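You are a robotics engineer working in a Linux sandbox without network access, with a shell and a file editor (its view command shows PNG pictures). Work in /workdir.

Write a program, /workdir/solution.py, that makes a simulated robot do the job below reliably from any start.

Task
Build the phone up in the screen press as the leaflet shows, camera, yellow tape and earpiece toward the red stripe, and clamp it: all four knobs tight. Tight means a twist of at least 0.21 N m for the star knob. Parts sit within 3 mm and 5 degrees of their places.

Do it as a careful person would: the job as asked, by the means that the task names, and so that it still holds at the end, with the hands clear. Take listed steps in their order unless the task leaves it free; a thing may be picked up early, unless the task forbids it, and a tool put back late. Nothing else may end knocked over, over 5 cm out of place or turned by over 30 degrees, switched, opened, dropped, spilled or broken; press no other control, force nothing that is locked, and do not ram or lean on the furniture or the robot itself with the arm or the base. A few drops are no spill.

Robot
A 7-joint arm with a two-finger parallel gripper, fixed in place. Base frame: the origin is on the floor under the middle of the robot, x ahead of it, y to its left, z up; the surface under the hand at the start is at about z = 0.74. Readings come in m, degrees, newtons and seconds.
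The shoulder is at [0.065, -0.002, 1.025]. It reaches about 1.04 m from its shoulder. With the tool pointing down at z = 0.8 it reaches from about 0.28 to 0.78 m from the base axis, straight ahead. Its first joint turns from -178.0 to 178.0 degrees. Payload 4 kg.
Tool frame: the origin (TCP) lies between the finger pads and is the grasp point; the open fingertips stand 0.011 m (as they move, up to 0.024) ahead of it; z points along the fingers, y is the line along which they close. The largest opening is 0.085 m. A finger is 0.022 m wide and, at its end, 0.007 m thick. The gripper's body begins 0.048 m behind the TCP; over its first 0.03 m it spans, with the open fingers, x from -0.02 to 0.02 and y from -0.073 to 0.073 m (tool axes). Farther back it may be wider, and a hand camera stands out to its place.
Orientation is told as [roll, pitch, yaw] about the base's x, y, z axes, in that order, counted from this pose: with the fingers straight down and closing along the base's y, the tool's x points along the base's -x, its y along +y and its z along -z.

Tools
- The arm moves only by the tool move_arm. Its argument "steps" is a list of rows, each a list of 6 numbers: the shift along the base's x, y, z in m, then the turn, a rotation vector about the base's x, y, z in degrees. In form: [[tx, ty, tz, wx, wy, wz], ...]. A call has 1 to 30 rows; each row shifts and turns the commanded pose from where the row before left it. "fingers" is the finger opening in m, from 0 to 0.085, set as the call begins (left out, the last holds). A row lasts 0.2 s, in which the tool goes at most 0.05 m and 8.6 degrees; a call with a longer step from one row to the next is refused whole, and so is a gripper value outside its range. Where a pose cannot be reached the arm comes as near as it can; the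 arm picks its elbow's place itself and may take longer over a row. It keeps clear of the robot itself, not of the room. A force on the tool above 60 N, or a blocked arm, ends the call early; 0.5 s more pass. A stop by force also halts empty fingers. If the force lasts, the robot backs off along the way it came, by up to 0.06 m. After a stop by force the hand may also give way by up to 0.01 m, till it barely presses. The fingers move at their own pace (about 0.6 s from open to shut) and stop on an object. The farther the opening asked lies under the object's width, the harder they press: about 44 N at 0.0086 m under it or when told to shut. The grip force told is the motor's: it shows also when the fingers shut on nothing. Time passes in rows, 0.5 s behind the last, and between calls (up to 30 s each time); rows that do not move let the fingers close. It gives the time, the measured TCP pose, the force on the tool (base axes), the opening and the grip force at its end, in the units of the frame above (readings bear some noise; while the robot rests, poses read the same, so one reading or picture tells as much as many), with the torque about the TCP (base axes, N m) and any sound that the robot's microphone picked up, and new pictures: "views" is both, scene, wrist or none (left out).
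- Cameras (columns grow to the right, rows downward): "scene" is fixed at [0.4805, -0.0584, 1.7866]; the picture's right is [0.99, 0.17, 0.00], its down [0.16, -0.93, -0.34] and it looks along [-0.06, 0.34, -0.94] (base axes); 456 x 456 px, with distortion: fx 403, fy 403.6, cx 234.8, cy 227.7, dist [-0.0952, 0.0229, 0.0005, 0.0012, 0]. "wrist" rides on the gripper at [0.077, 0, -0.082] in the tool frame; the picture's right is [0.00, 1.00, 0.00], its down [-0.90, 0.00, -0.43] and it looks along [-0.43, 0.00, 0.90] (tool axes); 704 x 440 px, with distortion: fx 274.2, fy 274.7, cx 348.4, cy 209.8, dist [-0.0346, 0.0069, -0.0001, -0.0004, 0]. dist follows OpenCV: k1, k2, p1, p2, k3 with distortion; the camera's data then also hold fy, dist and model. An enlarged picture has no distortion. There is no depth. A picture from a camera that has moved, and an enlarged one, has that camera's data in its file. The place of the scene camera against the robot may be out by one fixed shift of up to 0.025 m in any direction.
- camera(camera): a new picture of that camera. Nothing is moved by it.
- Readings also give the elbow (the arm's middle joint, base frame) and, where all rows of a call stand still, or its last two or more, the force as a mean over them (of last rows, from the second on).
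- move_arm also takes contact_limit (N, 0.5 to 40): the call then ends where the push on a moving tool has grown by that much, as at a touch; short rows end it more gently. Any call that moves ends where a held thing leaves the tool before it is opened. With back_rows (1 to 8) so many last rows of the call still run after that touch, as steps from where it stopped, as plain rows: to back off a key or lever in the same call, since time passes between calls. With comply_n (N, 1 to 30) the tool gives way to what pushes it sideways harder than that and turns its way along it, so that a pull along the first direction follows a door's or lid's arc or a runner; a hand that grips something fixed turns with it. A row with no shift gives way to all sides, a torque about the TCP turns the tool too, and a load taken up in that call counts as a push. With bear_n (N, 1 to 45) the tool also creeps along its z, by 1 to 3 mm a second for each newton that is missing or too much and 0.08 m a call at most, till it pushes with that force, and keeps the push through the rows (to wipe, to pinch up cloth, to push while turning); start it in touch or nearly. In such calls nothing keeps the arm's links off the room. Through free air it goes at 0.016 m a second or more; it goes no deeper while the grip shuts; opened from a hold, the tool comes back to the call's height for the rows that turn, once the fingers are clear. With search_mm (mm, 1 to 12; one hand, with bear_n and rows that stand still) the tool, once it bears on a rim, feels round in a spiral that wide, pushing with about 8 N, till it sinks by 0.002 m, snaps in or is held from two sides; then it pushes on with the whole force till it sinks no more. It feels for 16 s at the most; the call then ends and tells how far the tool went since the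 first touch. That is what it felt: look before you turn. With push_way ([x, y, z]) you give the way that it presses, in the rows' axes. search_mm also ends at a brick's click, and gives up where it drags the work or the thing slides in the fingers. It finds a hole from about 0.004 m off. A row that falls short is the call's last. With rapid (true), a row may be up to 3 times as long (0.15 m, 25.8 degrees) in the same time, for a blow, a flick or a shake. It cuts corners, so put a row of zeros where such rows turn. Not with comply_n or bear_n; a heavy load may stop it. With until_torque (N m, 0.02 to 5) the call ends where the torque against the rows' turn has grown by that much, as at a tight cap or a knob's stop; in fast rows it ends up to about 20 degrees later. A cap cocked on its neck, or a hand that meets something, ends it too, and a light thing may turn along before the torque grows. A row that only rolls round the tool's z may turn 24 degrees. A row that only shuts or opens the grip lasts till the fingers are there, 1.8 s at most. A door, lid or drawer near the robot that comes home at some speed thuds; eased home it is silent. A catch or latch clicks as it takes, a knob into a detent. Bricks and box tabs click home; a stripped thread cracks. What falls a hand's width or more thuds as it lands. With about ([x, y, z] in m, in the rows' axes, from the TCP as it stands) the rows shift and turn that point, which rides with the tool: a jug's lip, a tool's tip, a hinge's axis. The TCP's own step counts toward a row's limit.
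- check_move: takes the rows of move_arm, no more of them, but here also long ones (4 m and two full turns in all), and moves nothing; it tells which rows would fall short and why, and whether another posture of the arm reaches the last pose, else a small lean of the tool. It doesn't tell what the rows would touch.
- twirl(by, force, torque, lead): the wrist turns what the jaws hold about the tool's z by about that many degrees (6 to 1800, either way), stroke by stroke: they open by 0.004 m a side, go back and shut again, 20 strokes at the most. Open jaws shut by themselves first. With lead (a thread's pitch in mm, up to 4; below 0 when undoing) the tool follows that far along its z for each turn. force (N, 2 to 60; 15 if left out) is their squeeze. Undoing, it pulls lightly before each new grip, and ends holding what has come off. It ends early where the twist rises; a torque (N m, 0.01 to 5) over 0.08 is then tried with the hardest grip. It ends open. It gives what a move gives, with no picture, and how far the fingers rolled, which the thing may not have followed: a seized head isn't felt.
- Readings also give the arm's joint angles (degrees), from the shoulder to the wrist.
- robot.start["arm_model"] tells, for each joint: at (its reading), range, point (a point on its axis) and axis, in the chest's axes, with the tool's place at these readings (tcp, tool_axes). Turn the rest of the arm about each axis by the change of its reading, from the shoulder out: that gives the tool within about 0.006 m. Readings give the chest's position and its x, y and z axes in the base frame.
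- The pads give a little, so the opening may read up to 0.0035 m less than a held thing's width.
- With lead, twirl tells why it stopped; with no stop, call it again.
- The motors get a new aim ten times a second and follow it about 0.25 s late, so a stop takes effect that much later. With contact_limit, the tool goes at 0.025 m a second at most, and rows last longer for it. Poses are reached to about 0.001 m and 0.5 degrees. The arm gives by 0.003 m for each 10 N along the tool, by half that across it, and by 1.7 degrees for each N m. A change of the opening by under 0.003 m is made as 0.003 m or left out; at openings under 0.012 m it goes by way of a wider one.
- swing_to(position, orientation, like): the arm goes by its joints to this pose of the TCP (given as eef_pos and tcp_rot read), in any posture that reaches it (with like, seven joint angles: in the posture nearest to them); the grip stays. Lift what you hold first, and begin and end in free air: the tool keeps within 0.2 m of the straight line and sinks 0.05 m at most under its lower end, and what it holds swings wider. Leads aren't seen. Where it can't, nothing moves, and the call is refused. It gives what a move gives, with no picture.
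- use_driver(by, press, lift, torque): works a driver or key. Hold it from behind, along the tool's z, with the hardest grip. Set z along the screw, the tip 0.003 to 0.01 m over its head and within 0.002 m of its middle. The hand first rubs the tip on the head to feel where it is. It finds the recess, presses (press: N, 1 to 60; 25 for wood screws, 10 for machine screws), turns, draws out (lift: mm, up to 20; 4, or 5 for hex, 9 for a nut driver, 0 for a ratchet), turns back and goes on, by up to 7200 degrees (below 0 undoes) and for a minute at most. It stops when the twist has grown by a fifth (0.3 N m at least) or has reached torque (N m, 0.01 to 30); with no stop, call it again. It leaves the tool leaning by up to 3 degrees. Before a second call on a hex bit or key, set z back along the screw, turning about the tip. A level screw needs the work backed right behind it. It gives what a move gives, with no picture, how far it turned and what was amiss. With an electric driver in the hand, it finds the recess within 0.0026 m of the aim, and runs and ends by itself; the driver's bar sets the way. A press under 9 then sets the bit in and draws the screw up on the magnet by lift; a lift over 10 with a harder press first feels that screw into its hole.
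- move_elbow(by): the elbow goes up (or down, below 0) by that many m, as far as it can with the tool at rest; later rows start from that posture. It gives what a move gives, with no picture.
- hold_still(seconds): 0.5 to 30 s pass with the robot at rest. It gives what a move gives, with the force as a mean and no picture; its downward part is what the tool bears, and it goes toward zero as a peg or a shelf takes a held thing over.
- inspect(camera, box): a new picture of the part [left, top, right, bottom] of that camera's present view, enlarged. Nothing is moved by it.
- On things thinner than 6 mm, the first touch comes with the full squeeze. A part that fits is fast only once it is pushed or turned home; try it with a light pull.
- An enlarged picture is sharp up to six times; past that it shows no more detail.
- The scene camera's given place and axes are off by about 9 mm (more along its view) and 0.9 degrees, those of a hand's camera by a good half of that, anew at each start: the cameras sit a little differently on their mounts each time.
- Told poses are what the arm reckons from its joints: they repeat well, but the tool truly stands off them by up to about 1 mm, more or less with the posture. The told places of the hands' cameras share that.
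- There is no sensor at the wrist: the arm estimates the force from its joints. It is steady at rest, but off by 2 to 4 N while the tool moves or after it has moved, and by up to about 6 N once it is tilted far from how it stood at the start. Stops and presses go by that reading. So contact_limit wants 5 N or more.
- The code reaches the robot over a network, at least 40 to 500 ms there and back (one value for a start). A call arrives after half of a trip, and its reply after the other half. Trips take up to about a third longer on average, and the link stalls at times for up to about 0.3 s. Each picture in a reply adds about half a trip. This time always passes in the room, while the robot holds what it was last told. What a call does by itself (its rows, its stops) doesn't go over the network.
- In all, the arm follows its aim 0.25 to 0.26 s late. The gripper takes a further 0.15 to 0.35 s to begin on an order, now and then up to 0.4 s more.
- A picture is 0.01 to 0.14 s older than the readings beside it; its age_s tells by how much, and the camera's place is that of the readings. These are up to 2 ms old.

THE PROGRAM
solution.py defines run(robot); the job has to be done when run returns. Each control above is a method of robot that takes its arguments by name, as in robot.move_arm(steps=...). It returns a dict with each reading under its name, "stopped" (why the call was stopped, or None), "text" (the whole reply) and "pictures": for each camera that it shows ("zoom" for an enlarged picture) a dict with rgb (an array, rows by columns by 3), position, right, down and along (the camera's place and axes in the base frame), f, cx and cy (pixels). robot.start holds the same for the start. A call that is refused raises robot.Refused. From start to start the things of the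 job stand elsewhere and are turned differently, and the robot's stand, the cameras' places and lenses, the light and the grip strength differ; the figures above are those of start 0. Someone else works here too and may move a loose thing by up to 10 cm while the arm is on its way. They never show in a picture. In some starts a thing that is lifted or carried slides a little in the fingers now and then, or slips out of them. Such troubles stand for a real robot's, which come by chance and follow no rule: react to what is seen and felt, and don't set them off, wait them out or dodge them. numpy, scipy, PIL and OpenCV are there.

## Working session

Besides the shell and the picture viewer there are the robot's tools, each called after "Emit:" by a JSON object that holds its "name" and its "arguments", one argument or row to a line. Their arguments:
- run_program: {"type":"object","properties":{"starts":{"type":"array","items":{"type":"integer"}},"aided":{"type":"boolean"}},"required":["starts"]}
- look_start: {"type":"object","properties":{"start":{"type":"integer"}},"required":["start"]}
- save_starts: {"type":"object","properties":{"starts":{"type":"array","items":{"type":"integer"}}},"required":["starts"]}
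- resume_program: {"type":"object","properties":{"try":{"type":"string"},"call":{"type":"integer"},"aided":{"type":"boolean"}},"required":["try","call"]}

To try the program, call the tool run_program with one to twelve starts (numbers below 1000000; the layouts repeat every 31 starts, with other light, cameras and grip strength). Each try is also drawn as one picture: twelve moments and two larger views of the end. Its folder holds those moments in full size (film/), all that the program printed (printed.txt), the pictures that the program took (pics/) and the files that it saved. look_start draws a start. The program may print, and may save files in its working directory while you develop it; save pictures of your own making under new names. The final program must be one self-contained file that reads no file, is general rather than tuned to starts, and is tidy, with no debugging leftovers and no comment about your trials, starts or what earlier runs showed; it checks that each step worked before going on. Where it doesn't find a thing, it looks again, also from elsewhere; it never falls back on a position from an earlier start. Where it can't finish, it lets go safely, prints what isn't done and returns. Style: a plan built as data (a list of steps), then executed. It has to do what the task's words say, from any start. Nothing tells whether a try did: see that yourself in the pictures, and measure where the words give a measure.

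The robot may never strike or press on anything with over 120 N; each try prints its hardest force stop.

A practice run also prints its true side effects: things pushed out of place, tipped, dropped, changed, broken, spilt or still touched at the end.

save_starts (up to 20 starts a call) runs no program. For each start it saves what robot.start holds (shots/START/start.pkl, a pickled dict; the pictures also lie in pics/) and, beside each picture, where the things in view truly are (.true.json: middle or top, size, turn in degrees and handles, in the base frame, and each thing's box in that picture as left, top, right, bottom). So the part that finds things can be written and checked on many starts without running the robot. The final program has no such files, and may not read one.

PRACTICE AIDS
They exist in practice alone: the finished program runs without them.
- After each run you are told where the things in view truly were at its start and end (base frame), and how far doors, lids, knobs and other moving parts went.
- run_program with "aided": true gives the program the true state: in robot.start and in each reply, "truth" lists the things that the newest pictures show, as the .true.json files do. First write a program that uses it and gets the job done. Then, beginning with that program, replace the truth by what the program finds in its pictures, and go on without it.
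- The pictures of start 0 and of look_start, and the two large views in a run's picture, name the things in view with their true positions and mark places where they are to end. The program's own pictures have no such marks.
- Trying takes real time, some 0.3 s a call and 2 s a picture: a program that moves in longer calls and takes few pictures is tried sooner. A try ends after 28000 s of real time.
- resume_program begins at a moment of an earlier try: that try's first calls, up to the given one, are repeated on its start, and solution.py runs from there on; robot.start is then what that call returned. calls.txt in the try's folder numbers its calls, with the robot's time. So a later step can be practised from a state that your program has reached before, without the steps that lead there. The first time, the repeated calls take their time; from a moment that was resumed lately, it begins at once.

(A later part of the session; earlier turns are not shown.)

```bash
cd /workdir && ls src dev | head -150 && wc -l src/*.py && cat dev/build.sh
```

```text
dev:
_old.py
_sol.py
_state.py
b1.py
b2.py
base.py
build.sh
bundle.py
c1.py
c2.py
c3.py
c4.py
c5.py
c6.py
dg.sh
e1.py
e2.py
e3.py
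e4.py
e40.py
e41.py
e5.py
e50.py
e51.py
e52.py
e53.py
e54.py
e6.py
e7.py
ed.py
grip1.py
grip2.py
h1.py
h2.py
k10.py
k11.py
k12.py
k13.py
k7.py
k8.py
k9.py
knobs.pkl
last.sh
leaf1.png
leaf2.png
leaf3.png
m.png
m1.png
m2.png
meas1.py
meas2.py
meas3.py
meas4.py
meas5.py
meas6.py
mem.py
mkreplay.py
mkres.py
mont.py
mount0.pkl
o1.py
o10.py
o11.py
o12.py
o13.py
o2.py
o20.py
o21.py
o22.py
o23.py
o24.py
o25.py
o26.py
o27.py
o3.py
o4.py
o5.py
o6.py
o7.py
o8.py
o9.py
off.py
p1.py
p2.py
r1.py
r2.py
r3.py
r4.py
r5.py
r6.py
r7.py
r8.py
rd.py
rec.py
replay.py
scenes_a.png
scenes_b.png
scenes_c.png
seed.py
sv.py
sv0.py
sweeps
t1.py
t10.py
t11.py
t12.py
t2.py
t3.py
t4.py
t5.py
t6.py
t7.py
t8.py
t9.py
v1.py
v2.py
v3.py
viz.py
wr_a.png

src:
00_head.py
10_geometry.py
20_vision.py
25_chart.py
30_models.py
40_hand.py
45_recognise.py
50_arm.py
55_grips.py
58_plan.py
60_bench.py
65_move.py
70_find.py
75_choose.py
80_work.py
90_run.py
    38 src/00_head.py
   146 src/10_geometry.py
   322 src/20_vision.py
   105 src/25_chart.py
   119 src/30_models.py
   100 src/40_hand.py
   179 src/45_recognise.py
   187 src/50_arm.py
    84 src/55_grips.py
    80 src/58_plan.py
   241 src/60_bench.py
   154 src/65_move.py
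   123 src/70_find.py
   155 src/75_choose.py
   420 src/80_work.py
    10 src/90_run.py
  2463 total
#!/bin/bash
cd /workdir; cat src/*.py "$@" > solution.py; python3 -m py_compile solution.py && wc -l solution.py
```

```bash
cd /workdir && cat src/75_choose.py && cat src/60_bench.py
```

```text
# ---------------------------------------------------------------- choosing a grip

APPROACH, STEEPEST = 0.035, 53
WIDE_PLAY, NARROW_PLAY, CLOSE_PLAY = 12 * MM, 6 * MM, 4 * MM


@dataclass
class Move:
    """How a part is picked up, and where it goes: by way of a `gate` to its seat, or down again to be gripped anew."""
    grip: np.ndarray
    width: float
    play: float
    goal: np.ndarray
    gate: np.ndarray = None

    @property
    def final(self):
        return self.gate is not None


def shallow(shape, grip, width):
    """Whether a grip catches so little of a flat part that the fingertips have to bear on what is beside it."""
    way = grip[:3, 2].round()
    return shape in FLAT_PARTS and ((apply(grip, fingertip(width) * Z) - shape.points) @ way).max() < 4.5 * MM


def squeeze(shape, width):
    """How far under a part's width the fingers are sent. A stop held by two corners pops out of a hard grip."""
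    return 3.2 * MM if shape is STOP and width > 25 * MM else 9 * MM


def headroom(T, openings, obstacles):
    """How far a tool pose must be raised for the hand to be clear of the obstacles."""
    points = apply(T, np.vstack([hand_skin(opening) for opening in openings]))
    return next((by for by in np.arange(0, 20, 0.5) * MM if clearance(points + by * Z, obstacles, MM) > 0.7 * MM), np.inf)


class Chooser:
    """Chooses the move that takes a measured part nearest to its seat."""

    def __init__(self, chain, bench, thing, step):
        self.chain, self.bench, self.thing, self.step = chain, bench, thing, step
        self.firm, self.movable = bench.firm(thing), bench.movable(thing)
        self.spots = bench.bare_spots(thing)

    def reached(self, T, way):
        return all(self.chain.posture(shifted(T, share * way), 1) is not None for share in (0, 1))

    @staticmethod
    def swept(T, width, play, way):
        opened = apply(T, hand_skin(width + play))
        return np.vstack([apply(T, hand_skin(width))] + [opened + share * way for share in (0, 0.25, 0.5, 1)])

    def picking(self, grip, width):
        """What it costs to pick the part up by a grip, and how far to open; None if it cannot be done."""
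        T = self.thing.T @ grip
        way, options = -APPROACH * T[:3, 2], []
        failed = sum(4 for other in self.bench.failed_grips if np.less(apart(T, other), (0.012, 20)).all())
        if self.reached(T, way):
            for cost, play in enumerate([CLOSE_PLAY] if shallow(self.thing.shape, grip, width) else [WIDE_PLAY, NARROW_PLAY]):
                points = self.swept(T, width, play, way)
                if clearance(points, self.firm, 2 * MM) > 0.9 * MM:
                    crowded = 2 - clearance(points, self.movable, 2 * MM) / MM
                    options.append((cost / 2 + failed + crowded, play))
                    if crowded < 0.01:
                        break
        return min(options, default=None)

    def gate(self, goal, grip):
        """Where the part waits on its way to a seat, or None. The phone's parts stay low and pass between the studs."""
        shape, press = self.thing.shape, self.bench.press
        if shape not in PHONE_PARTS:
            return shifted(goal, (self.step.entry + 18) * MM * Z)
        near = np.sign(apply(inv(press), self.thing.middle)[0]) * (0.05 + shape.points[:, 0].max())
        for gate in (pose(goal[:3, :3], apply(press, [x, 0, 0.033])) for x in (near, -near)):
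            joints = self.chain.posture(gate @ grip, 1)
            if joints is not None and np.abs(joints - self.chain.posture(goal @ grip)).max() < 60:
                return gate

    def seating(self, grip, width):
        """A seat for the part, turned so that the hand can set it in by this grip, and its gate; or None."""
        goals = [place @ flat(0, 0, 0, yaw) for place in self.bench.vacant(self.step) for yaw in self.step.yaws]
        goals = [goal for goal in goals if self.reached(goal @ grip, 0.05 * Z)]
        for goal in sorted(goals, key=lambda goal: np.abs(self.chain.posture(goal @ grip)[4:7:2]).sum()):
            T, gate = goal @ grip, self.gate(goal, grip)
            if self.thing.shape in FLAT_PARTS:
                free = headroom(T, (width, width + NARROW_PLAY), self.firm) < min(self.step.entry + 9, 15) * MM
            else:
                free = clearance(self.swept(T, width, NARROW_PLAY, 0.03 * Z), self.firm + self.movable, 2 * MM) > 1.2 * MM
            if free and gate is not None:
                return goal, gate

    def resting(self, grip, width, up, height):
        """A pose over a bare spot, with this direction up, that the hand can let the part go in, or None.

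        The part lies crosswise to the arm there, since the hand leans best to its sides.
        """
        shape, R = self.thing.shape, aligning(up, Z)
        across = heading(R @ (Z if abs(up[2]) < 0.93 else grip[:3, 2]))
        for spot, side in product(self.spots, (90, -90, 65, -65)):
            turned = turn(Z, heading(spot - self.bench.shoulder) + side - across) @ R
            goal = pose(turned, np.r_[(spot - turned @ shape.middle)[:2], spot[2] + height])
            way = -APPROACH * (goal @ grip)[:3, 2]
            if self.reached(goal @ grip, way):
                points = np.vstack([self.swept(goal @ grip, width, NARROW_PLAY, way),
                                    apply(goal, part_skin(shape)) + 2 * MM * Z])
                if clearance(points, self.firm + self.movable, 2 * MM) > 0.9 * MM:
                    return goal, None

    def candidates(self, grips):
        """Rows of a cost, a grip's index, the part's direction that is to be up and its height when let go."""
        shape, T = self.thing.shape, self.thing.T
        floor = min(self.bench.ground(self.thing.middle + 0.015 * way) for way in (X, -X, Y, -Y))
        usable = np.flatnonzero((grips.leans(T[2, :3]) < STEEPEST)
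                                & (grips.lowest(T[2, :3], NARROW_PLAY) > floor - T[2, 3] + 0.9 * MM))
        grips = grips[usable]
        base = grips.weakness + (grips.leans(T[2, :3]) / 30) ** 2
        final = grips.leans(Z) < self.step.lean
        if shape is KNOB:
            final &= np.linalg.norm(grips.poses[:, :2, 3], axis=1) < 0.5 * MM
        rows = [np.c_[base + (grips.leans(Z) / 15) ** 2, usable, np.zeros((len(usable), 4))][final]]
        now = rest_of(shape, T)[1] if shape in RESTS else 0
        for up, count, tumble, margin in set_downs(shape) if shape in RESTS else ():
            touching = -(shape.points @ up).min()
            height = np.maximum(touching, 1.5 * MM - grips.lowest(up, NARROW_PLAY))
            fall = (height - touching) / MM
            risk = (tumble / 25) ** 2 + fall / 3 + np.maximum(12 + 2 * fall - margin, 0)
            idle = (count >= now > 0) * (1 + len(self.bench.set_downs))
            cost = base + (grips.leans(up) / 30) ** 2 + risk + 8 * (1 + count + idle)
            for axis, before in self.bench.set_downs:
                cost = cost + 4 * (np.abs(grips.poses[:, :3, 1] @ axis) > 0.9) * (angle(up, before) < 15)
            good = (grips.leans(up) < STEEPEST) & (fall < 6)
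            rows.append(np.c_[cost, usable, np.tile(up, (len(usable), 1)), height][good])
        rows = np.vstack(rows)
        return rows[rows[:, 0].argsort()]

    def choose(self):
        """The best move, or None if the part cannot be gripped where it lies."""
        grips, picks, misses = grips_of(self.thing.shape), {}, Counter()
        least, best = np.inf, None
        for cost, k, *up, height in self.candidates(grips):
            k, final = int(k), not any(up)
            if cost >= least or (best and len(picks) > 2500):
                break
            if k not in picks:
                picks[k] = self.picking(grips.poses[k], grips.widths[k])
            if picks[k] and cost + picks[k][0] < least and misses[k] < 6:
                grip, width = grips.poses[k], grips.widths[k]
                end = self.seating(grip, width) if final else self.resting(grip, width, np.array(up), height)
                misses[k] += not end
                if end:
                    least, best = cost + picks[k][0], Move(grip, width, picks[k][1], *end)
        return best


# ---------------------------------------------------------------- what is known of the bench

FLAT_PARTS = {HOUSING: 1, BOARD: 1, BATTERY: 1, SCREEN: 1, PAD: 1, BAR: 2}
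PHONE_PARTS, SMALL_PARTS = (HOUSING, BOARD, BATTERY, SCREEN, PAD), (STOP, KNOB, SPACER)
BLOBS = {STOP: (6, 110, 1400), KNOB: (10, 190, 1900), SPACER: (3, 130, 1100)}
ROUGH = {STOP: cylinder(0, 0, 15, -12, 12), KNOB: cylinder(0, 0, 17, -12, 14), SPACER: cylinder(0, 0, 12, -12, 6)}


@dataclass(eq=False)
class Thing:
    """A part. Until it is `measured`, a small part's pose tells no more than its place.

    The part with the least `doubt` is taken first. `tries` counts the attempts since it was last lifted,
    and `wound` the degrees by which a knob has been turned onto its stud.
    """
    shape: Shape
    T: np.ndarray
    measured: bool = False
    doubt: float = 0.0
    tries: int = 0
    wound: float = 0.0

    @property
    def rough(self):
        return self.shape in ROUGH and not self.measured

    @property
    def middle(self):
        return self.T[:3, 3] if self.rough else apply(self.T, self.shape.middle)

    @property
    def solids(self):
        return [ROUGH[self.shape]] if self.rough else self.shape.solids


class Bench:
    """The table, the fixtures on it, the loose parts and those that are built in.

    `duds` are places that only seemed to hold a part, and `spots` bare places to set one down on.
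    `failed_grips` and `set_downs` are remembered so that a new try goes another way.
    """

    def __init__(self, shoulder):
        self.shoulder, self.level, self.outline = shoulder, TABLE_LEVEL, None
        self.fixtures, self.loose, self.built = {}, [], []
        self.duds, self.spots, self.failed_grips, self.set_downs = [], [], [], []

    @property
    def press(self):
        return self.fixtures[PRESS]

    def guide(self, step):
        return next((thing for thing in self.built if thing.shape is step.guide), Thing(PRESS, self.press))

    def vacant(self, step):
        """The seats of a step that have no part yet."""
        return [T for T in (self.guide(step).T @ place for place in step.seats)
                if not any(thing.shape is step.shape and gap(thing.T[:3, 3], T[:3, 3]) < 0.02 for thing in self.built)]

    def inland(self, points):
        """How far points lie inside the table's edge."""
        return reduce(np.minimum, (-a * points[..., 0] - b * points[..., 1] - c for a, b, c in self.outline))

    def bodies(self, but=None):
        fixed = [(solid, T) for shape, T in self.fixtures.items() for solid in shape.solids]
        return fixed + [(solid, thing.T) for thing in self.built + self.loose
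                        if thing is not but and not thing.rough for solid in thing.solids]

    def firm(self, but=None):
        """The obstacles that must not be touched."""
        result = [Box(pose(p=(0, 0, self.level - 1)), np.array([3, 3, 1.0]))]
        for shape, T in self.fixtures.items():
            if shape is LEAFLET:
                result += boxes([block(-216, 216, 0, 345, -40, 3)], T @ LEAFLET_LEAN)
                result += boxes([block(-216, 216, 160, 260, 0, 150), block(-216, 216, 10, 260, 0, 6)], T)
            else:
                result += boxes(shape.solids, T)
        for thing in self.built + [thing for thing in self.loose if thing.shape in FLAT_PARTS]:
            if thing is not but:
                result += boxes(thing.solids, thing.T)
        return result

    def movable(self, but=None):
        return [box for thing in self.loose if thing is not but and thing.shape in SMALL_PARTS
                for box in boxes(thing.solids, thing.T)]

    def ground(self, point):
        """The height of what a thing at this place lies on."""
        heights = [self.level]
        supports = [(shape, T) for shape, T in self.fixtures.items() if shape is not LEAFLET]
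        supports += [(thing.shape, thing.T) for thing in self.built if thing.shape in FLAT_PARTS]
        for shape, T in supports:
            for box in boxes(shape.solids, T) if gap(T[:3, 3], point) < shape.radius else ():
                if box.half[:2].min() > 8 * MM and (np.abs(apply(inv(box.T), point))[:2] < box.half[:2]).all():
                    heights.append(box.T[2, 3] + box.half[2])
        return max(heights)

    def chart(self, views, middle, half, cell=2 * MM, height=14 * MM, screens=()):
        """A chart of a place, and which of its cells are free table top."""
        leaflet = placed(LEAFLET, self.fixtures[LEAFLET]) if LEAFLET in self.fixtures else []
        chart = Chart(views, np.r_[middle[:2], self.level + height], half, cell, leaflet + list(screens))
        near = np.linalg.norm((chart.points - self.shoulder)[..., :2], axis=-1) < REACH
        if self.outline is None:
            _, labels, stats, _ = cv2.connectedComponentsWithStats(np.uint8(chart.shares['table'] > 0.6))
            table = (labels > 0) & (stats[labels, 4] * cell ** 2 > 0.02)
            if not table.any():
                raise Trouble('the table is not in sight')
            edge = table & (cv2.erode(np.uint8(table), None, borderValue=0) == 0)
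            self.outline = ConvexHull(chart.points[edge][:, :2]).equations
        return chart, near & chart.seen & (self.inland(chart.points) > -12 * MM)

    def find_fixtures(self, views):
        chart, free = self.chart(views, self.shoulder, REACH + 0.1, 2.5 * MM)
        for shape in (LEAFLET, PRESS, TRAY, RACK):
            T, score = chart.find(shape.pattern, free)
            if score > 0.6 and not (shape is PRESS and PRESS in self.fixtures):
                T[2, 3] = self.level + (PRESS_HEIGHT * MM if shape is PRESS else 0)
                if shape is not PRESS:
                    T = fit(shape, T, views, (10, 5, 2), belief(T, (8, 8, 0.1), (0.01, 0.01, 3)), self.bodies()).T
                self.fixtures[shape] = T
                taken = (T @ flat(0, 0.5), 215, 500) if shape is LEAFLET else (T, 95, 66)
                free &= ~chart.inside(*taken)

    def find_flat(self, shape, chart, free, but=None):
        """The likeliest place of a flat part in a chart, or None."""
        for thing in self.built + self.loose:
            if thing.shape in FLAT_PARTS and thing is not but:
                free = free & ~chart.inside(thing.T, *(thing.shape.points.max(0)[:2] / MM + 7))
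        T, score = chart.find(shape.pattern, free & (self.inland(chart.points) > 0.02))
        T[2, 3] = self.level + REST_HEIGHT * MM
        return Thing(shape, T) if score > 0.6 else None

    def missing(self, shape):
        """How many parts of a shape are not accounted for."""
        return FLAT_PARTS.get(shape, 4) - sum(thing.shape is shape for thing in self.built + self.loose)

    def add_blobs(self, shape, chart, paint, ground, bare):
        """List the blobs of paint with the size of a small part and ground around them, as far as parts are missing."""
        core, least, most = BLOBS[shape]
        mask = cv2.morphologyEx(np.uint8(paint > 0.5), cv2.MORPH_OPEN, disc(core * MM / chart.cell))
        count, labels = cv2.connectedComponents(mask)
        found = []
        for blob in (labels == k for k in range(1, count)):
            middle, area = chart.points[blob].mean(0), blob.sum() * (chart.cell / MM) ** 2
            away = np.linalg.norm(chart.points - middle, axis=-1) / MM
            ring = (away > 21) & (away < 27) & bare
            quality = (paint[blob].mean() * ground[ring].sum() / max(ring.sum(), 1)
                       * min(self.inland(middle) / 0.03 + 0.7, 1)
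                       * 0.75 ** sum(kind is shape and gap(place, middle) < 0.02 for kind, place in self.duds))
            listed = any(gap(thing.middle, middle) < 17 * MM for thing in self.loose
                         if thing.shape is shape or (thing.shape, shape) == (KNOB, SPACER))
            if least < area < most and away[blob].max() < 35 and quality > 0.35 and not listed:
                found.append((quality, middle))
        for quality, middle in sorted(found, key=lambda blob: -blob[0])[:max(self.missing(shape), 0)]:
            in_the_way = self.ground(middle) > self.level + REST_HEIGHT * MM
            self.loose.append(Thing(shape, flat(*middle[:2], self.ground(middle) + 12 * MM), doubt=1 - quality - in_the_way))

    def find_small(self, chart, free):
        """Add the small parts that lie on the table, the tray or the rack."""
        bare = ~chart.inside(self.press, 99, 70) & ~chart.inside(self.press, 118, 15)
        for thing in self.built + self.loose:
            if thing.shape in FLAT_PARTS:
                bare &= ~chart.inside(thing.T, *(thing.shape.points.max(0)[:2] / MM + 4))
        for shape in SMALL_PARTS:
            paint = chart.shares[SMALL_PAINTS[shape][0]] * (free & bare)
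            self.add_blobs(shape, chart, paint, chart.shares['ground'] + chart.shares['blue'], bare)

    def find_strays(self, shape, views):
        """Add the small parts of a shape that have fallen on the press or on the parts that wait on the tray."""
        alike = [thing for thing in self.built + self.loose
                 if thing.shape is shape or (thing in self.loose and thing.shape in (HOUSING, BOARD, BATTERY, KNOB))]
        screens = [(solid, thing.T) for thing in alike for solid in thing.solids]
        for place in (self.fixtures[fixture] for fixture in (PRESS, TRAY) if fixture in self.fixtures):
            if self.missing(shape) > 0:
                chart, free = self.chart(views, place[:3, 3], 0.17, height=0.032, screens=screens)
                paint = chart.shares['dim' if shape is KNOB else SMALL_PAINTS[shape][0]] * free
                self.add_blobs(shape, chart, paint, 0.6 * (1 - paint), free)

    def refresh(self, views, middle, half=0.14):
        """Bring the list of the small parts about a place up to date."""
        for thing in [thing for thing in self.loose if thing.shape in SMALL_PARTS and gap(thing.middle, middle) < half]:
            spot, _ = self.chart(views, thing.middle, 9 * MM, height=thing.middle[2] - self.level)
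            if spot.seen.all() and sum(spot.shares[paint] for paint in SMALL_PAINTS[thing.shape]).mean() < 0.25:
                self.loose.remove(thing)
        self.find_small(*self.chart(views, middle, half))

    def find_parts(self, views):
        """List anew all parts that are not built in, and the bare spots to set one down on."""
        chart, free = self.chart(views, self.shoulder, REACH)
        self.loose = []
        for shape in FLAT_PARTS:
            home = self.fixtures.get(RACK if shape is BAR else TRAY)
            tried = np.any([chart.inside(pose(p=place), 25, 25) for kind, place in self.duds if kind is shape], 0)
            areas = [free & ~tried & (home is None or chart.inside(home, 150, 150)), free & ~tried, free]
            for _ in range(self.missing(shape)):
                thing = next(filter(None, (self.find_flat(shape, chart, area) for area in areas)), None)
                self.loose += [thing] if thing else []
        self.find_small(chart, free)
        for shape in {TRAY, RACK} & set(self.fixtures):
            for ledge in boxes(shape.solids[1:], self.fixtures[shape]):
                free &= ~chart.inside(ledge.T, *ledge.half[:2] / MM + 5)
        room = np.maximum(*(cv2.distanceTransform(cv2.medianBlur(np.uint8(free & (chart.shares[paint] > 0.5)), 5),
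                                                  cv2.DIST_L2, 5) for paint in ('table', 'wood')))
        self.spots = [(point, space) for point, space in zip(chart.points[::10, ::10].reshape(-1, 3),
                                                             room[::10, ::10].ravel() * chart.cell) if space > 0.03]

    def awkwardness(self, point, space):
        """How bad a place is for a part to lie on, given the free space around it."""
        leaflet = apply(inv(self.fixtures[LEAFLET]), point)[:2] if LEAFLET in self.fixtures else np.ones(2)
        beside = np.linalg.norm(np.maximum(np.abs(leaflet - [0, 0.13]) - [0.21, 0.13], 0))
        return (abs(gap(point, self.shoulder) - 0.53) * 2 + max(0.08 - space, 0) * 10 + max(0.2 - beside, 0) * 2
                + max(0.12 - self.inland(point), 0) * 3)

    def way_out(self, thing):
        """The short shift that takes a part to a better place, with nothing in its way."""
        body = apply(thing.T, part_skin(thing.shape))
        body = body[body[:, 2] > body[:, 2].min() + 2 * MM]
        tall = [box for box in self.firm(thing) + self.movable(thing) if box.T[2, 3] + box.half[2] > body[:, 2].min()]
        now = clearance(body, tall)

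        def cost(way):
            jammed = now - min(clearance(body + share * way, tall) for share in (0.15, 0.4, 0.7))
            return self.awkwardness(thing.middle + way, clearance(body + way, tall, 0.08)) + 200 * max(jammed, 0)

        return min(circle(0, 0, 28, 0, 24), key=cost)

    def bare_spots(self, thing):
        """A few places to set a part down on, with room for the hand on all sides, the best first."""
        def cost(spot):
            point, space = spot
            space = min([space] + [gap(point, other.middle) - other.shape.radius
                                   for other in self.loose if other is not thing])
            return self.awkwardness(point, space) + 0.3 * gap(point, self.press[:3, 3]) + 0.2 * gap(point, thing.middle)

        chosen = []
        for point, _ in sorted(self.spots, key=cost):
            if len(chosen) < 4 and all(gap(point, other) > 0.05 for other in chosen):
                chosen.append(np.r_[point[:2], self.ground(point)])
        return chosen
```

```bash
cd /workdir && cat src/80_work.py
```

```text
# ---------------------------------------------------------------- picking up and setting in

YIELD, FREE_TWIST = 0.3 * MM, 0.08


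@dataclass
class Held:
    """A part in the fingers: its pose in the tool's frame, and the tool's pose where it was picked up."""
    thing: Thing
    T: np.ndarray
    width: float
    source: np.ndarray

    @property
    def shape(self):
        return self.thing.shape


class Handler(Finder):
    """Picks parts up and puts them down."""

    def pick(self, thing, move):
        """Grip a measured part and lift it."""
        arm, bench, shape = self.arm, self.bench, thing.shape
        arm.fingers(move.width + move.play)
        self.travel(thing.T @ move.grip @ pose(p=-APPROACH * Z))
        prior = belief(thing.T, (2, 2, 0.03), (0.03, 0.03, 0.03 if shape is SPACER else 2))
        result = locate(shape, thing.T, [self.close_up(thing)], 4, prior, bench.bodies(thing))
        if result.score < 0.4 or apart(result.T, thing.T)[0] > 3 * MM:
            thing.measured = False
            raise Trouble('the part is not where it was')
        thing.T = result.T
        T = thing.T @ move.grip
        arm.line(T @ pose(p=-10 * MM * Z), 0.01, contact_limit=10)
        arm.line(T, 2 * MM, contact_limit=8)
        if apart(arm.T, T)[0] > 2 * MM:
            arm.line(T @ pose(p=-APPROACH * Z))
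            raise Trouble('the fingers met something on their way to the part')
        if shallow(shape, move.grip, move.width):
            arm.shift(-3.5 * MM * Z, 0.5 * MM, contact_limit=5)
        arm.fingers(move.width - squeeze(shape, move.width))
        off = difference(inv(arm.T) @ thing.T, inv(move.grip)) * [1, 0, 1, 0, 1, 0]
        self.held = Held(thing, nudged(inv(move.grip), off), move.width, arm.T)
        bench.loose.remove(thing)
        self.regard(True)
        if not arm.shift(0.012 * Z, 0.004, contact_limit=20):
            raise Trouble('the part is stuck')
        arm.shift(0.018 * Z, 0.01)
        thing.tries = 0

    def regard(self, fresh=False):
        """Measure how the part sits in the fingers.

        One picture shows well where a part is across the line of sight, but poorly how far off
        it is. So its height is taken as it was, unless it has slid, and then it has slid downward.
        """
        arm, held = self.arm, self.held
        if abs(arm.opening - held.width + 1.5 * MM) > 3.5 * MM or arm.reading['gripper_force'] < 3:
            raise Slip('the part is not in the fingers')
        arm.rest()
        shape, large = SQUASHED_PAD if held.shape is PAD else held.shape, held.shape in FLAT_PARTS
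        views, others = [arm.zoom(apply(arm.T @ held.T, shape.points), 0.012)], self.bench.bodies()
        T, across = arm.T @ held.T, arm.T[:3, 1]
        ahead = unit(np.cross(across, Z))
        axes = np.column_stack([ahead, across, np.cross(ahead, across)])

        def near(start, spread, prior):
            prior, yaws = (spinning(prior), SPINS[KNOB] - 30) if shape is KNOB else (prior, (0,))
            return locate(shape, start, views, spread, prior, others, yaws, axes.T[:2])

        result = near(T, 4, belief(T, (3, 1, 0.03), (0.15, 0.1, 1) if large else (0.3, 0.7, 0.7), axes))
        moved = not fresh and abs((result.T - T)[:3, 3] @ ahead) > 1 * MM
        if moved or result.score < 0.6:
            prior = belief(T, (2 if large else 0.3, 1, 5), (1, 15, 2), axes)
            starts = [nudged(T, np.r_[axes[:, 2] * sunk * MM, across * np.radians(tip)])
                      for sunk, tip in list(product((0, -4, -8, 4), (0, -7, 7))) + [(0, 22), (0, -22), (0, 40), (0, -40)]]
            slid = best_of(near(start, 6, prior) for start in starts)
            if slid.score > result.score + (-0.1 if moved else 0.15):
                result = slid
        if result.score > 0.42:
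            held.T = inv(arm.T) @ result.T
        if result.score <= 0.42 or angle(held.T[:3, 2], (inv(held.source) @ held.thing.T)[:3, 2]) > 25:
            raise Trouble('the part does not sit in the fingers as it should')
        return result

    def let_go(self, way=None):
        arm, held = self.arm, self.held
        held.thing.T, self.held = arm.T @ held.T, None
        arm.fingers(max(held.width + NARROW_PLAY, arm.opening))
        arm.shift(-APPROACH * arm.T[:3, 2] if way is None else way, 0.008)

    def lay_down(self, T):
        """Lower the hand to a pose, or till the part touches, and leave the part there to be measured anew."""
        arm, thing = self.arm, self.held.thing
        arm.line(shifted(T, 9 * MM * Z), 0.005, contact_limit=10)
        arm.line(T, 1 * MM, contact_limit=5)
        self.let_go()
        if thing.shape in SMALL_PARTS:
            thing.T, thing.measured, thing.doubt = pose(p=thing.middle), False, -1.0
        self.bench.loose.append(thing)

    def set_down(self, goal):
        """Put the held part on a bare spot."""
        self.travel(shifted(goal @ inv(self.held.T), 0.02 * Z))
        self.regard()
        self.lay_down(goal @ inv(self.held.T))

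    def put_back(self):
        """Return the held part to where it was picked up."""
        arm, source = self.arm, self.held.source
        arm.shift(Z * max(self.bench.level + 0.115 - arm.T[2, 3], 0), 0.01)
        self.travel(shifted(source, 0.03 * Z))
        self.lay_down(source)

    def drag(self, thing, way, spin=0.0):
        """Press on a part with the shut fingers and draw it along."""
        arm, obstacles = self.arm, self.bench.firm(thing)
        top = np.r_[thing.middle[:2], apply(thing.T, thing.shape.points)[:, 2].max()]
        if thing.shape in FLAT_PARTS:
            top = thing.middle + Z / (2 * np.abs(thing.T[2, :3]) / np.ptp(thing.shape.points, axis=0)).max()
        out, options = self.outward(top), []
        for lean, yaw, ahead in product((0, 15, -15, 30), range(0, 360, 30), (0, 6 * MM)):
            R = turn(np.cross(out, Z), lean) @ turn(Z, yaw + heading(self.bench.press[:3, 0])) @ DOWN
            T = pose(R, top + ahead * unit(way) - R[:, 2] * fingertip(0) + Z * 8 * MM * abs(np.sin(np.radians(lean))))
            stops = [shifted(T, by) for by in (0.05 * Z, 0 * Z, way / 2, way)]
            postures = [arm.chain.posture(stop, 1) for stop in stops]
            if all(joints is not None for joints in postures):
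                room = clearance(np.vstack([apply(stop, hand_skin(0)) for stop in stops]), obstacles, 4 * MM)
                cost = (ahead / 6 - room) / MM + abs(lean) / 15 + np.abs(postures[0] - arm.joints).max() / 200
                options += [(cost, len(options), T)] * bool(room > 0)
        if not options:
            raise Trouble('the hand has no room at the part')
        T = min(options)[2]
        arm.fingers(0)
        self.travel(shifted(T, 0.05 * Z))
        arm.line(shifted(T, 4 * MM * Z), 0.01, contact_limit=8)
        arm.line(shifted(T, -6 * MM * Z), 1 * MM, contact_limit=5)
        end = nudged(arm.aim, np.r_[way, 0, 0, np.radians(spin)])
        arm.rows(rows_between(arm.aim, end, np.linalg.norm(way) / 14, 1) + [REST] * 2, bear_n=6)
        arm.shift(0.05 * Z, 0.008)

    def dislodge(self, thing):
        """Draw a part that cannot be gripped to a better place."""
        way = self.bench.way_out(thing)
        self.drag(thing, way)
        self.bench.loose.remove(thing)
        thing.T = shifted(thing.T, way)
        self.look_after(thing)

    def look_after(self, thing):
        """Look where a part has got to that has left the fingers."""
        bench, place = self.bench, apply(thing.T, thing.shape.middle)
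        if thing.shape in FLAT_PARTS:
            thing.T, thing.measured, thing.doubt = flat(*place[:2], bench.ground(place), yaw_of(thing.T)), False, -1.0
            bench.loose.append(thing)
        else:
            self.look_at(np.r_[place[:2], bench.level], (0.28, 0.24))
            views = [self.arm.picture()]
            bench.refresh(views, place, 0.22)
            bench.find_strays(thing.shape, views)


# ---------------------------------------------------------------- setting parts in

class Worker(Handler):
    """Does the steps of the plan."""

    def sight(self, guide):
        """The pose of the press or of a part built in, as the camera sees it from here."""
        view = self.arm.zoom(apply(guide.T, guide.shape.points))
        others = [(solid, thing.T) for thing in self.bench.built if thing is not guide for solid in thing.solids]
        others += placed(self.held.shape, self.arm.T @ self.held.T) if self.held else []
        result = fit(guide.shape, guide.T, [view], (2.5, 1.5, 0.8, 0.5),
                     belief(guide.T, (1, 1, 0.2), (0.05, 0.05, 0.3)), others)
        return result.T if result.score > 0.5 else guide.T

    def bring(self, move):
        """Carry the held part over its seat."""
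        self.travel(move.gate @ inv(self.held.T))
        if self.held.shape in PHONE_PARTS:
            self.regard()
            self.arm.line(shifted(move.goal, Z * (move.gate - move.goal)[2, 3]) @ inv(self.held.T), 0.015)

    def line_up(self, step, goal):
        """Hold the part right over its seat; tells the tool's pose at the seat and how high it must stay over that."""
        arm, bench, held, guide = self.arm, self.bench, self.held, self.bench.guide(step)
        for count in range(6):
            self.regard()
            goal = step.nearest(goal, arm.T @ held.T)
            T = self.sight(guide) @ inv(guide.T) @ goal @ inv(held.T)
            drop = step.thread * MM
            if held.shape in FLAT_PARTS:
                drop = headroom(T, (arm.opening, held.width + NARROW_PLAY), bench.firm())
            if drop == np.inf:
                raise Trouble('the hand has no room at the seat')
            over = shifted(T, max((step.entry + 3.5) * MM, drop) * Z)
            if count and arm.misses(over) < (0.4 + 0.1 * count) * step.margin * MM and abs((over - arm.T)[2, 3]) < 1.5 * MM:
                break
            arm.settle(over, 0.35 * step.margin * MM)
        return T, drop

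    def lower(self, level, push):
        """Sink to a level in short steps, giving way to a sloping rim; tells how far over it the hand was held up."""
        arm, give = self.arm, push * YIELD
        while True:
            lag = arm.T[:3, 3] - arm.aim[:3, 3]
            left = arm.aim[2, 3] - level + give
            if lag[2] > max(give, 2 * MM):
                arm.rest()
                lag = arm.T[:3, 3] - arm.aim[:3, 3]
            if lag[2] > max(give, 2 * MM) or left < 1 * MM:
                return arm.T[2, 3] - level
            aside = lag * [1, 1, 0] * (lag[2] > 1.2 * MM)
            if not arm.shift(aside - min(left, 2.5 * MM) * Z, 1.3 * MM):
                return arm.T[2, 3] - level

    def set_in(self, step, goal):
        """Lower the held part into its seat and let it go."""
        arm, held = self.arm, self.held
        for _ in range(4):
            T, drop = self.line_up(step, goal)
            level, allowed = T[2, 3] + drop, max(0.4 * (step.entry * MM - drop), 2.5 * MM)
            push = step.push if drop <= step.thread * MM else 0
            if self.lower(level, push) > allowed and held.shape not in PHONE_PARTS:
                arm.rows([REST] * 3, bear_n=10, search_mm=3)
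                self.lower(level, push)
            self.regard()
            if (arm.T @ held.T - goal)[2, 3] - drop < allowed:
                break
            arm.shift(Z * (T[2, 3] + (step.entry + 8) * MM - arm.aim[2, 3]), 0.004)
        else:
            raise Trouble('the part does not go into its seat')
        if step.thread:
            held.thing.wound = self.twirl(step.thread / 2 / LEAD * 360, FREE_TWIST)[1]
        self.let_go(0.04 * Z)

    def twirl(self, degrees, torque):
        """Screw a knob down; tells whether the twist rose to the torque, and how far the fingers rolled."""
        arm, rolled = self.arm, 0.0
        for _ in range(4):
            reading = arm.note(arm.robot.twirl(by=float(min(degrees - rolled, 1800)), force=15, torque=torque, lead=LEAD))
            arm.aim = arm.T
            rolled += abs(reading.get('fingers rolled', degrees))
            if reading['stopped'] or rolled > degrees - 100:
                break
        return 'twist' in str(reading['stopped']), rolled

    def measure(self, thing, step, goal, views):
        """The fit of a part that was let go over its seat. A flat part may ride on a rim."""
        shape = thing.shape
        starts = [goal] if shape is not KNOB else [shifted(goal, lift * MM * Z) for lift in (1, 4, 7)]
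        for way in np.r_[goal[:3, :2].T, -goal[:3, :2].T] if shape in PHONE_PARTS else ():
            slope = step.entry * MM / np.ptp(apply(goal, shape.points) @ way)
            starts.append(nudged(goal, np.r_[way * 2 * MM + Z * step.entry * MM / 2, np.cross(way, Z) * slope]))
        prior = belief(goal, (3, 3, 3), (5, 5, 60 if shape is KNOB else 3))
        others, yaws = self.bench.bodies(thing), SPINS[KNOB] if shape is KNOB else (0,)
        return max((locate(shape, T, views, 2.5, prior, others, yaws) for T in starts), key=lambda result: result.trust)

    def inspect(self, thing, step, goal):
        """Look at a part from a few sides; tells whether it sits in its seat, or None if it is not seen there."""
        bench, shape, views = self.bench, thing.shape, []
        for count in range(1, 5):
            if count > 1:
                self.look_at(apply(goal, shape.middle), (0.19, 0.23), views)
            press = self.sight(Thing(PRESS, bench.press))
            views.append(self.arm.zoom(apply(goal, shape.points), 0.012))
            views[-1].T = bench.press @ inv(press) @ views[-1].T
            if count > 1:
                result = self.measure(thing, step, goal, views)
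                if result.trust > 0.5 and step.holds(goal, result.T):
                    thing.T = shifted(step.nearest(goal, result.T), (result.T - goal)[:3, 3] * [1, 1, shape is KNOB])
                    return True
                if result.trust > 0.5 and count > 2:
                    thing.T = result.T
                    return False

    def check(self, thing, step, goal):
        """See to it that a part sits in its seat, and list it as built in."""
        bench, thing.T = self.bench, goal
        bench.built.append(thing)
        seated = self.inspect(thing, step, goal)
        for _ in range(4):
            if seated is False and step.thread and gap(thing.T[:3, 3], goal[:3, 3]) < 3 * MM:
                self.turn_knob(thing, 720, FREE_TWIST)
                seated = self.inspect(thing, step, goal)
        if seated:
            return bench.set_downs.clear()
        bench.built.remove(thing)
        if seated is None:
            self.look_after(thing)
        else:
            bench.loose.append(thing)
        raise Trouble('the part does not sit in its seat')

    def coax(self, thing, step, goal):
        """Draw a flat part that rides on a rim into its seat."""
        if not step.holds(goal, thing.T):
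            d = difference(goal, thing.T)
            self.drag(thing, (d[:3] + unit(d[:3] * [1, 1, 0]) * 1.5 * MM) * [1, 1, 0], np.degrees(d[5]))
        self.bench.loose.remove(thing)
        self.check(thing, step, goal)

    def carry(self, thing, step, move):
        """Make a move, and see where the part ends."""
        self.bench.failed_grips.append(thing.T @ move.grip)
        try:
            self.pick(thing, move)
            if move.final:
                self.bring(move)
                self.set_in(step, move.goal)
            else:
                self.bench.set_downs.append((move.grip[:3, 1], move.goal[2, :3]))
                self.set_down(step.nearest(move.goal, move.goal @ move.grip @ self.held.T))
        except Slip:
            if self.held:
                self.let_go(0.05 * Z)
            if not move.final or gap(thing.T[:3, 3], move.goal[:3, 3]) > 0.015:
                self.look_after(thing)
                raise
        self.bench.failed_grips.pop()
        if move.final:
            self.check(thing, step, move.goal)

    def advance(self, step):
        """Take one part of a step to its seat, or to where it can be gripped better."""
        thing = self.find(step.shape)
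        thing.tries += 1
        if thing.tries > 12:
            raise Hopeless('the part cannot be got hold of')
        goal = step.nearest(self.bench.vacant(step)[0], thing.T)
        slides = thing.shape is not PAD and thing.tries < 6 and np.less(apart(thing.T, goal), (0.045, 20)).all()
        if thing.shape in PHONE_PARTS and (slides or step.holds(goal, thing.T)):
            return self.coax(thing, step, goal)
        move = thing.tries != 8 and Chooser(self.arm.chain, self.bench, thing, step).choose()
        return self.carry(thing, step, move) if move else self.dislodge(thing)

    def free_hand(self):
        if self.held:
            thing = self.held.thing
            try:
                self.put_back()
            except Slip:
                self.let_go(0.05 * Z)
                self.look_after(thing)

    def fit_parts(self, step):
        for _ in range(8 + 8 * len(step.seats)):
            try:
                self.free_hand()
                self.advance(step)
            except Hopeless:
                raise
            except Trouble as trouble:
                print(f'{step.name}: {trouble}; trying again')
            if not self.bench.vacant(step):
                return
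        raise Trouble('too many tries')

    def turn_knob(self, knob, degrees, torque):
        """Turn a knob that sits on its stud; tells whether it held against the torque."""
        arm = self.arm
        T = pose(turn(Z, heading(self.outward(knob.middle)) - 90) @ DOWN, apply(knob.T, [0, 0, 5 * MM + fingertip(0.0285)]))
        arm.fingers(0.042)
        self.travel(shifted(T, 0.03 * Z))
        arm.line(T, 0.005, contact_limit=10)
        if apart(arm.T, T)[0] > 3 * MM:
            arm.shift(0.03 * Z)
            raise Trouble('the fingers met something on their way to the knob')
        held, rolled = self.twirl(degrees, torque)
        left = knob.T[2, 3] - (self.bench.press @ KNOBS.seats[0])[2, 3]
        knob.T, knob.wound = shifted(knob.T, -Z * min(rolled / 360 * LEAD * MM, left)), knob.wound + rolled
        arm.shift(0.03 * Z, 0.01)
        return held and rolled < 35

    def free_turn(self, knob, goal, step):
        """How far a knob can be run down freely. The count of its turns is trusted if the pictures bear it out."""
        seen, counted = (knob.T - goal)[2, 3] / MM, step.knobs.thread - knob.wound / 360 * LEAD
        left = counted if abs(counted - seen) < 0.75 else seen - 0.45
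        return max(left - step.gap, 0) / LEAD * 360

    def clamp(self, step):
        bench = self.bench
        seats = [bench.press @ step.knobs.seats[k] for k in (0, 2, 1, 3)]
        knobs = [min(bench.built, key=lambda thing: (thing.shape is not KNOB, apart(thing.T, T)[0])) for T in seats]
        for torque in step.torques:
            turns = [step.turn + self.free_turn(knob, T, step) for knob, T in zip(knobs, seats)]
            try:
                if all([self.turn_knob(knob, degrees, torque) for knob, degrees in zip(knobs, turns)]):
                    break
            except Trouble as trouble:
                print(f'{step.name}: {trouble}; trying again')
        else:
            raise Trouble('the knobs do not get tight')
        if not all(self.inspect(knob, replace(step.knobs, thread=0), T) for knob, T in zip(knobs, seats)):
            raise Trouble('a knob is tight, but not seen to bear on its spacer')

    def do(self, step):
        {Surveying: self.take_stock, Fitting: self.fit_parts, Clamping: self.clamp}[type(step)](step)

    def take_stock(self, step):
        for left in range(step.tries - 1, -1, -1):
            try:
                return self.survey()
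            except Trouble as trouble:
                if not left:
                    raise
                print(f'{step.name}: {trouble}; trying again')

    def retire(self):
        """Put down what is held and take the hand clear."""
        try:
            self.free_hand()
            self.travel(self.aloft(heading(self.outward(self.arm.T[:3, 3])), 0.45))
        except Trouble as trouble:
            print(f'going clear: {trouble}')
            if self.held:
                self.lay_down(shifted(self.arm.T, Z * (self.bench.level + 0.03 - self.arm.T[2, 3])))
            self.arm.shift(0.08 * Z, 0.01, contact_limit=10)
```

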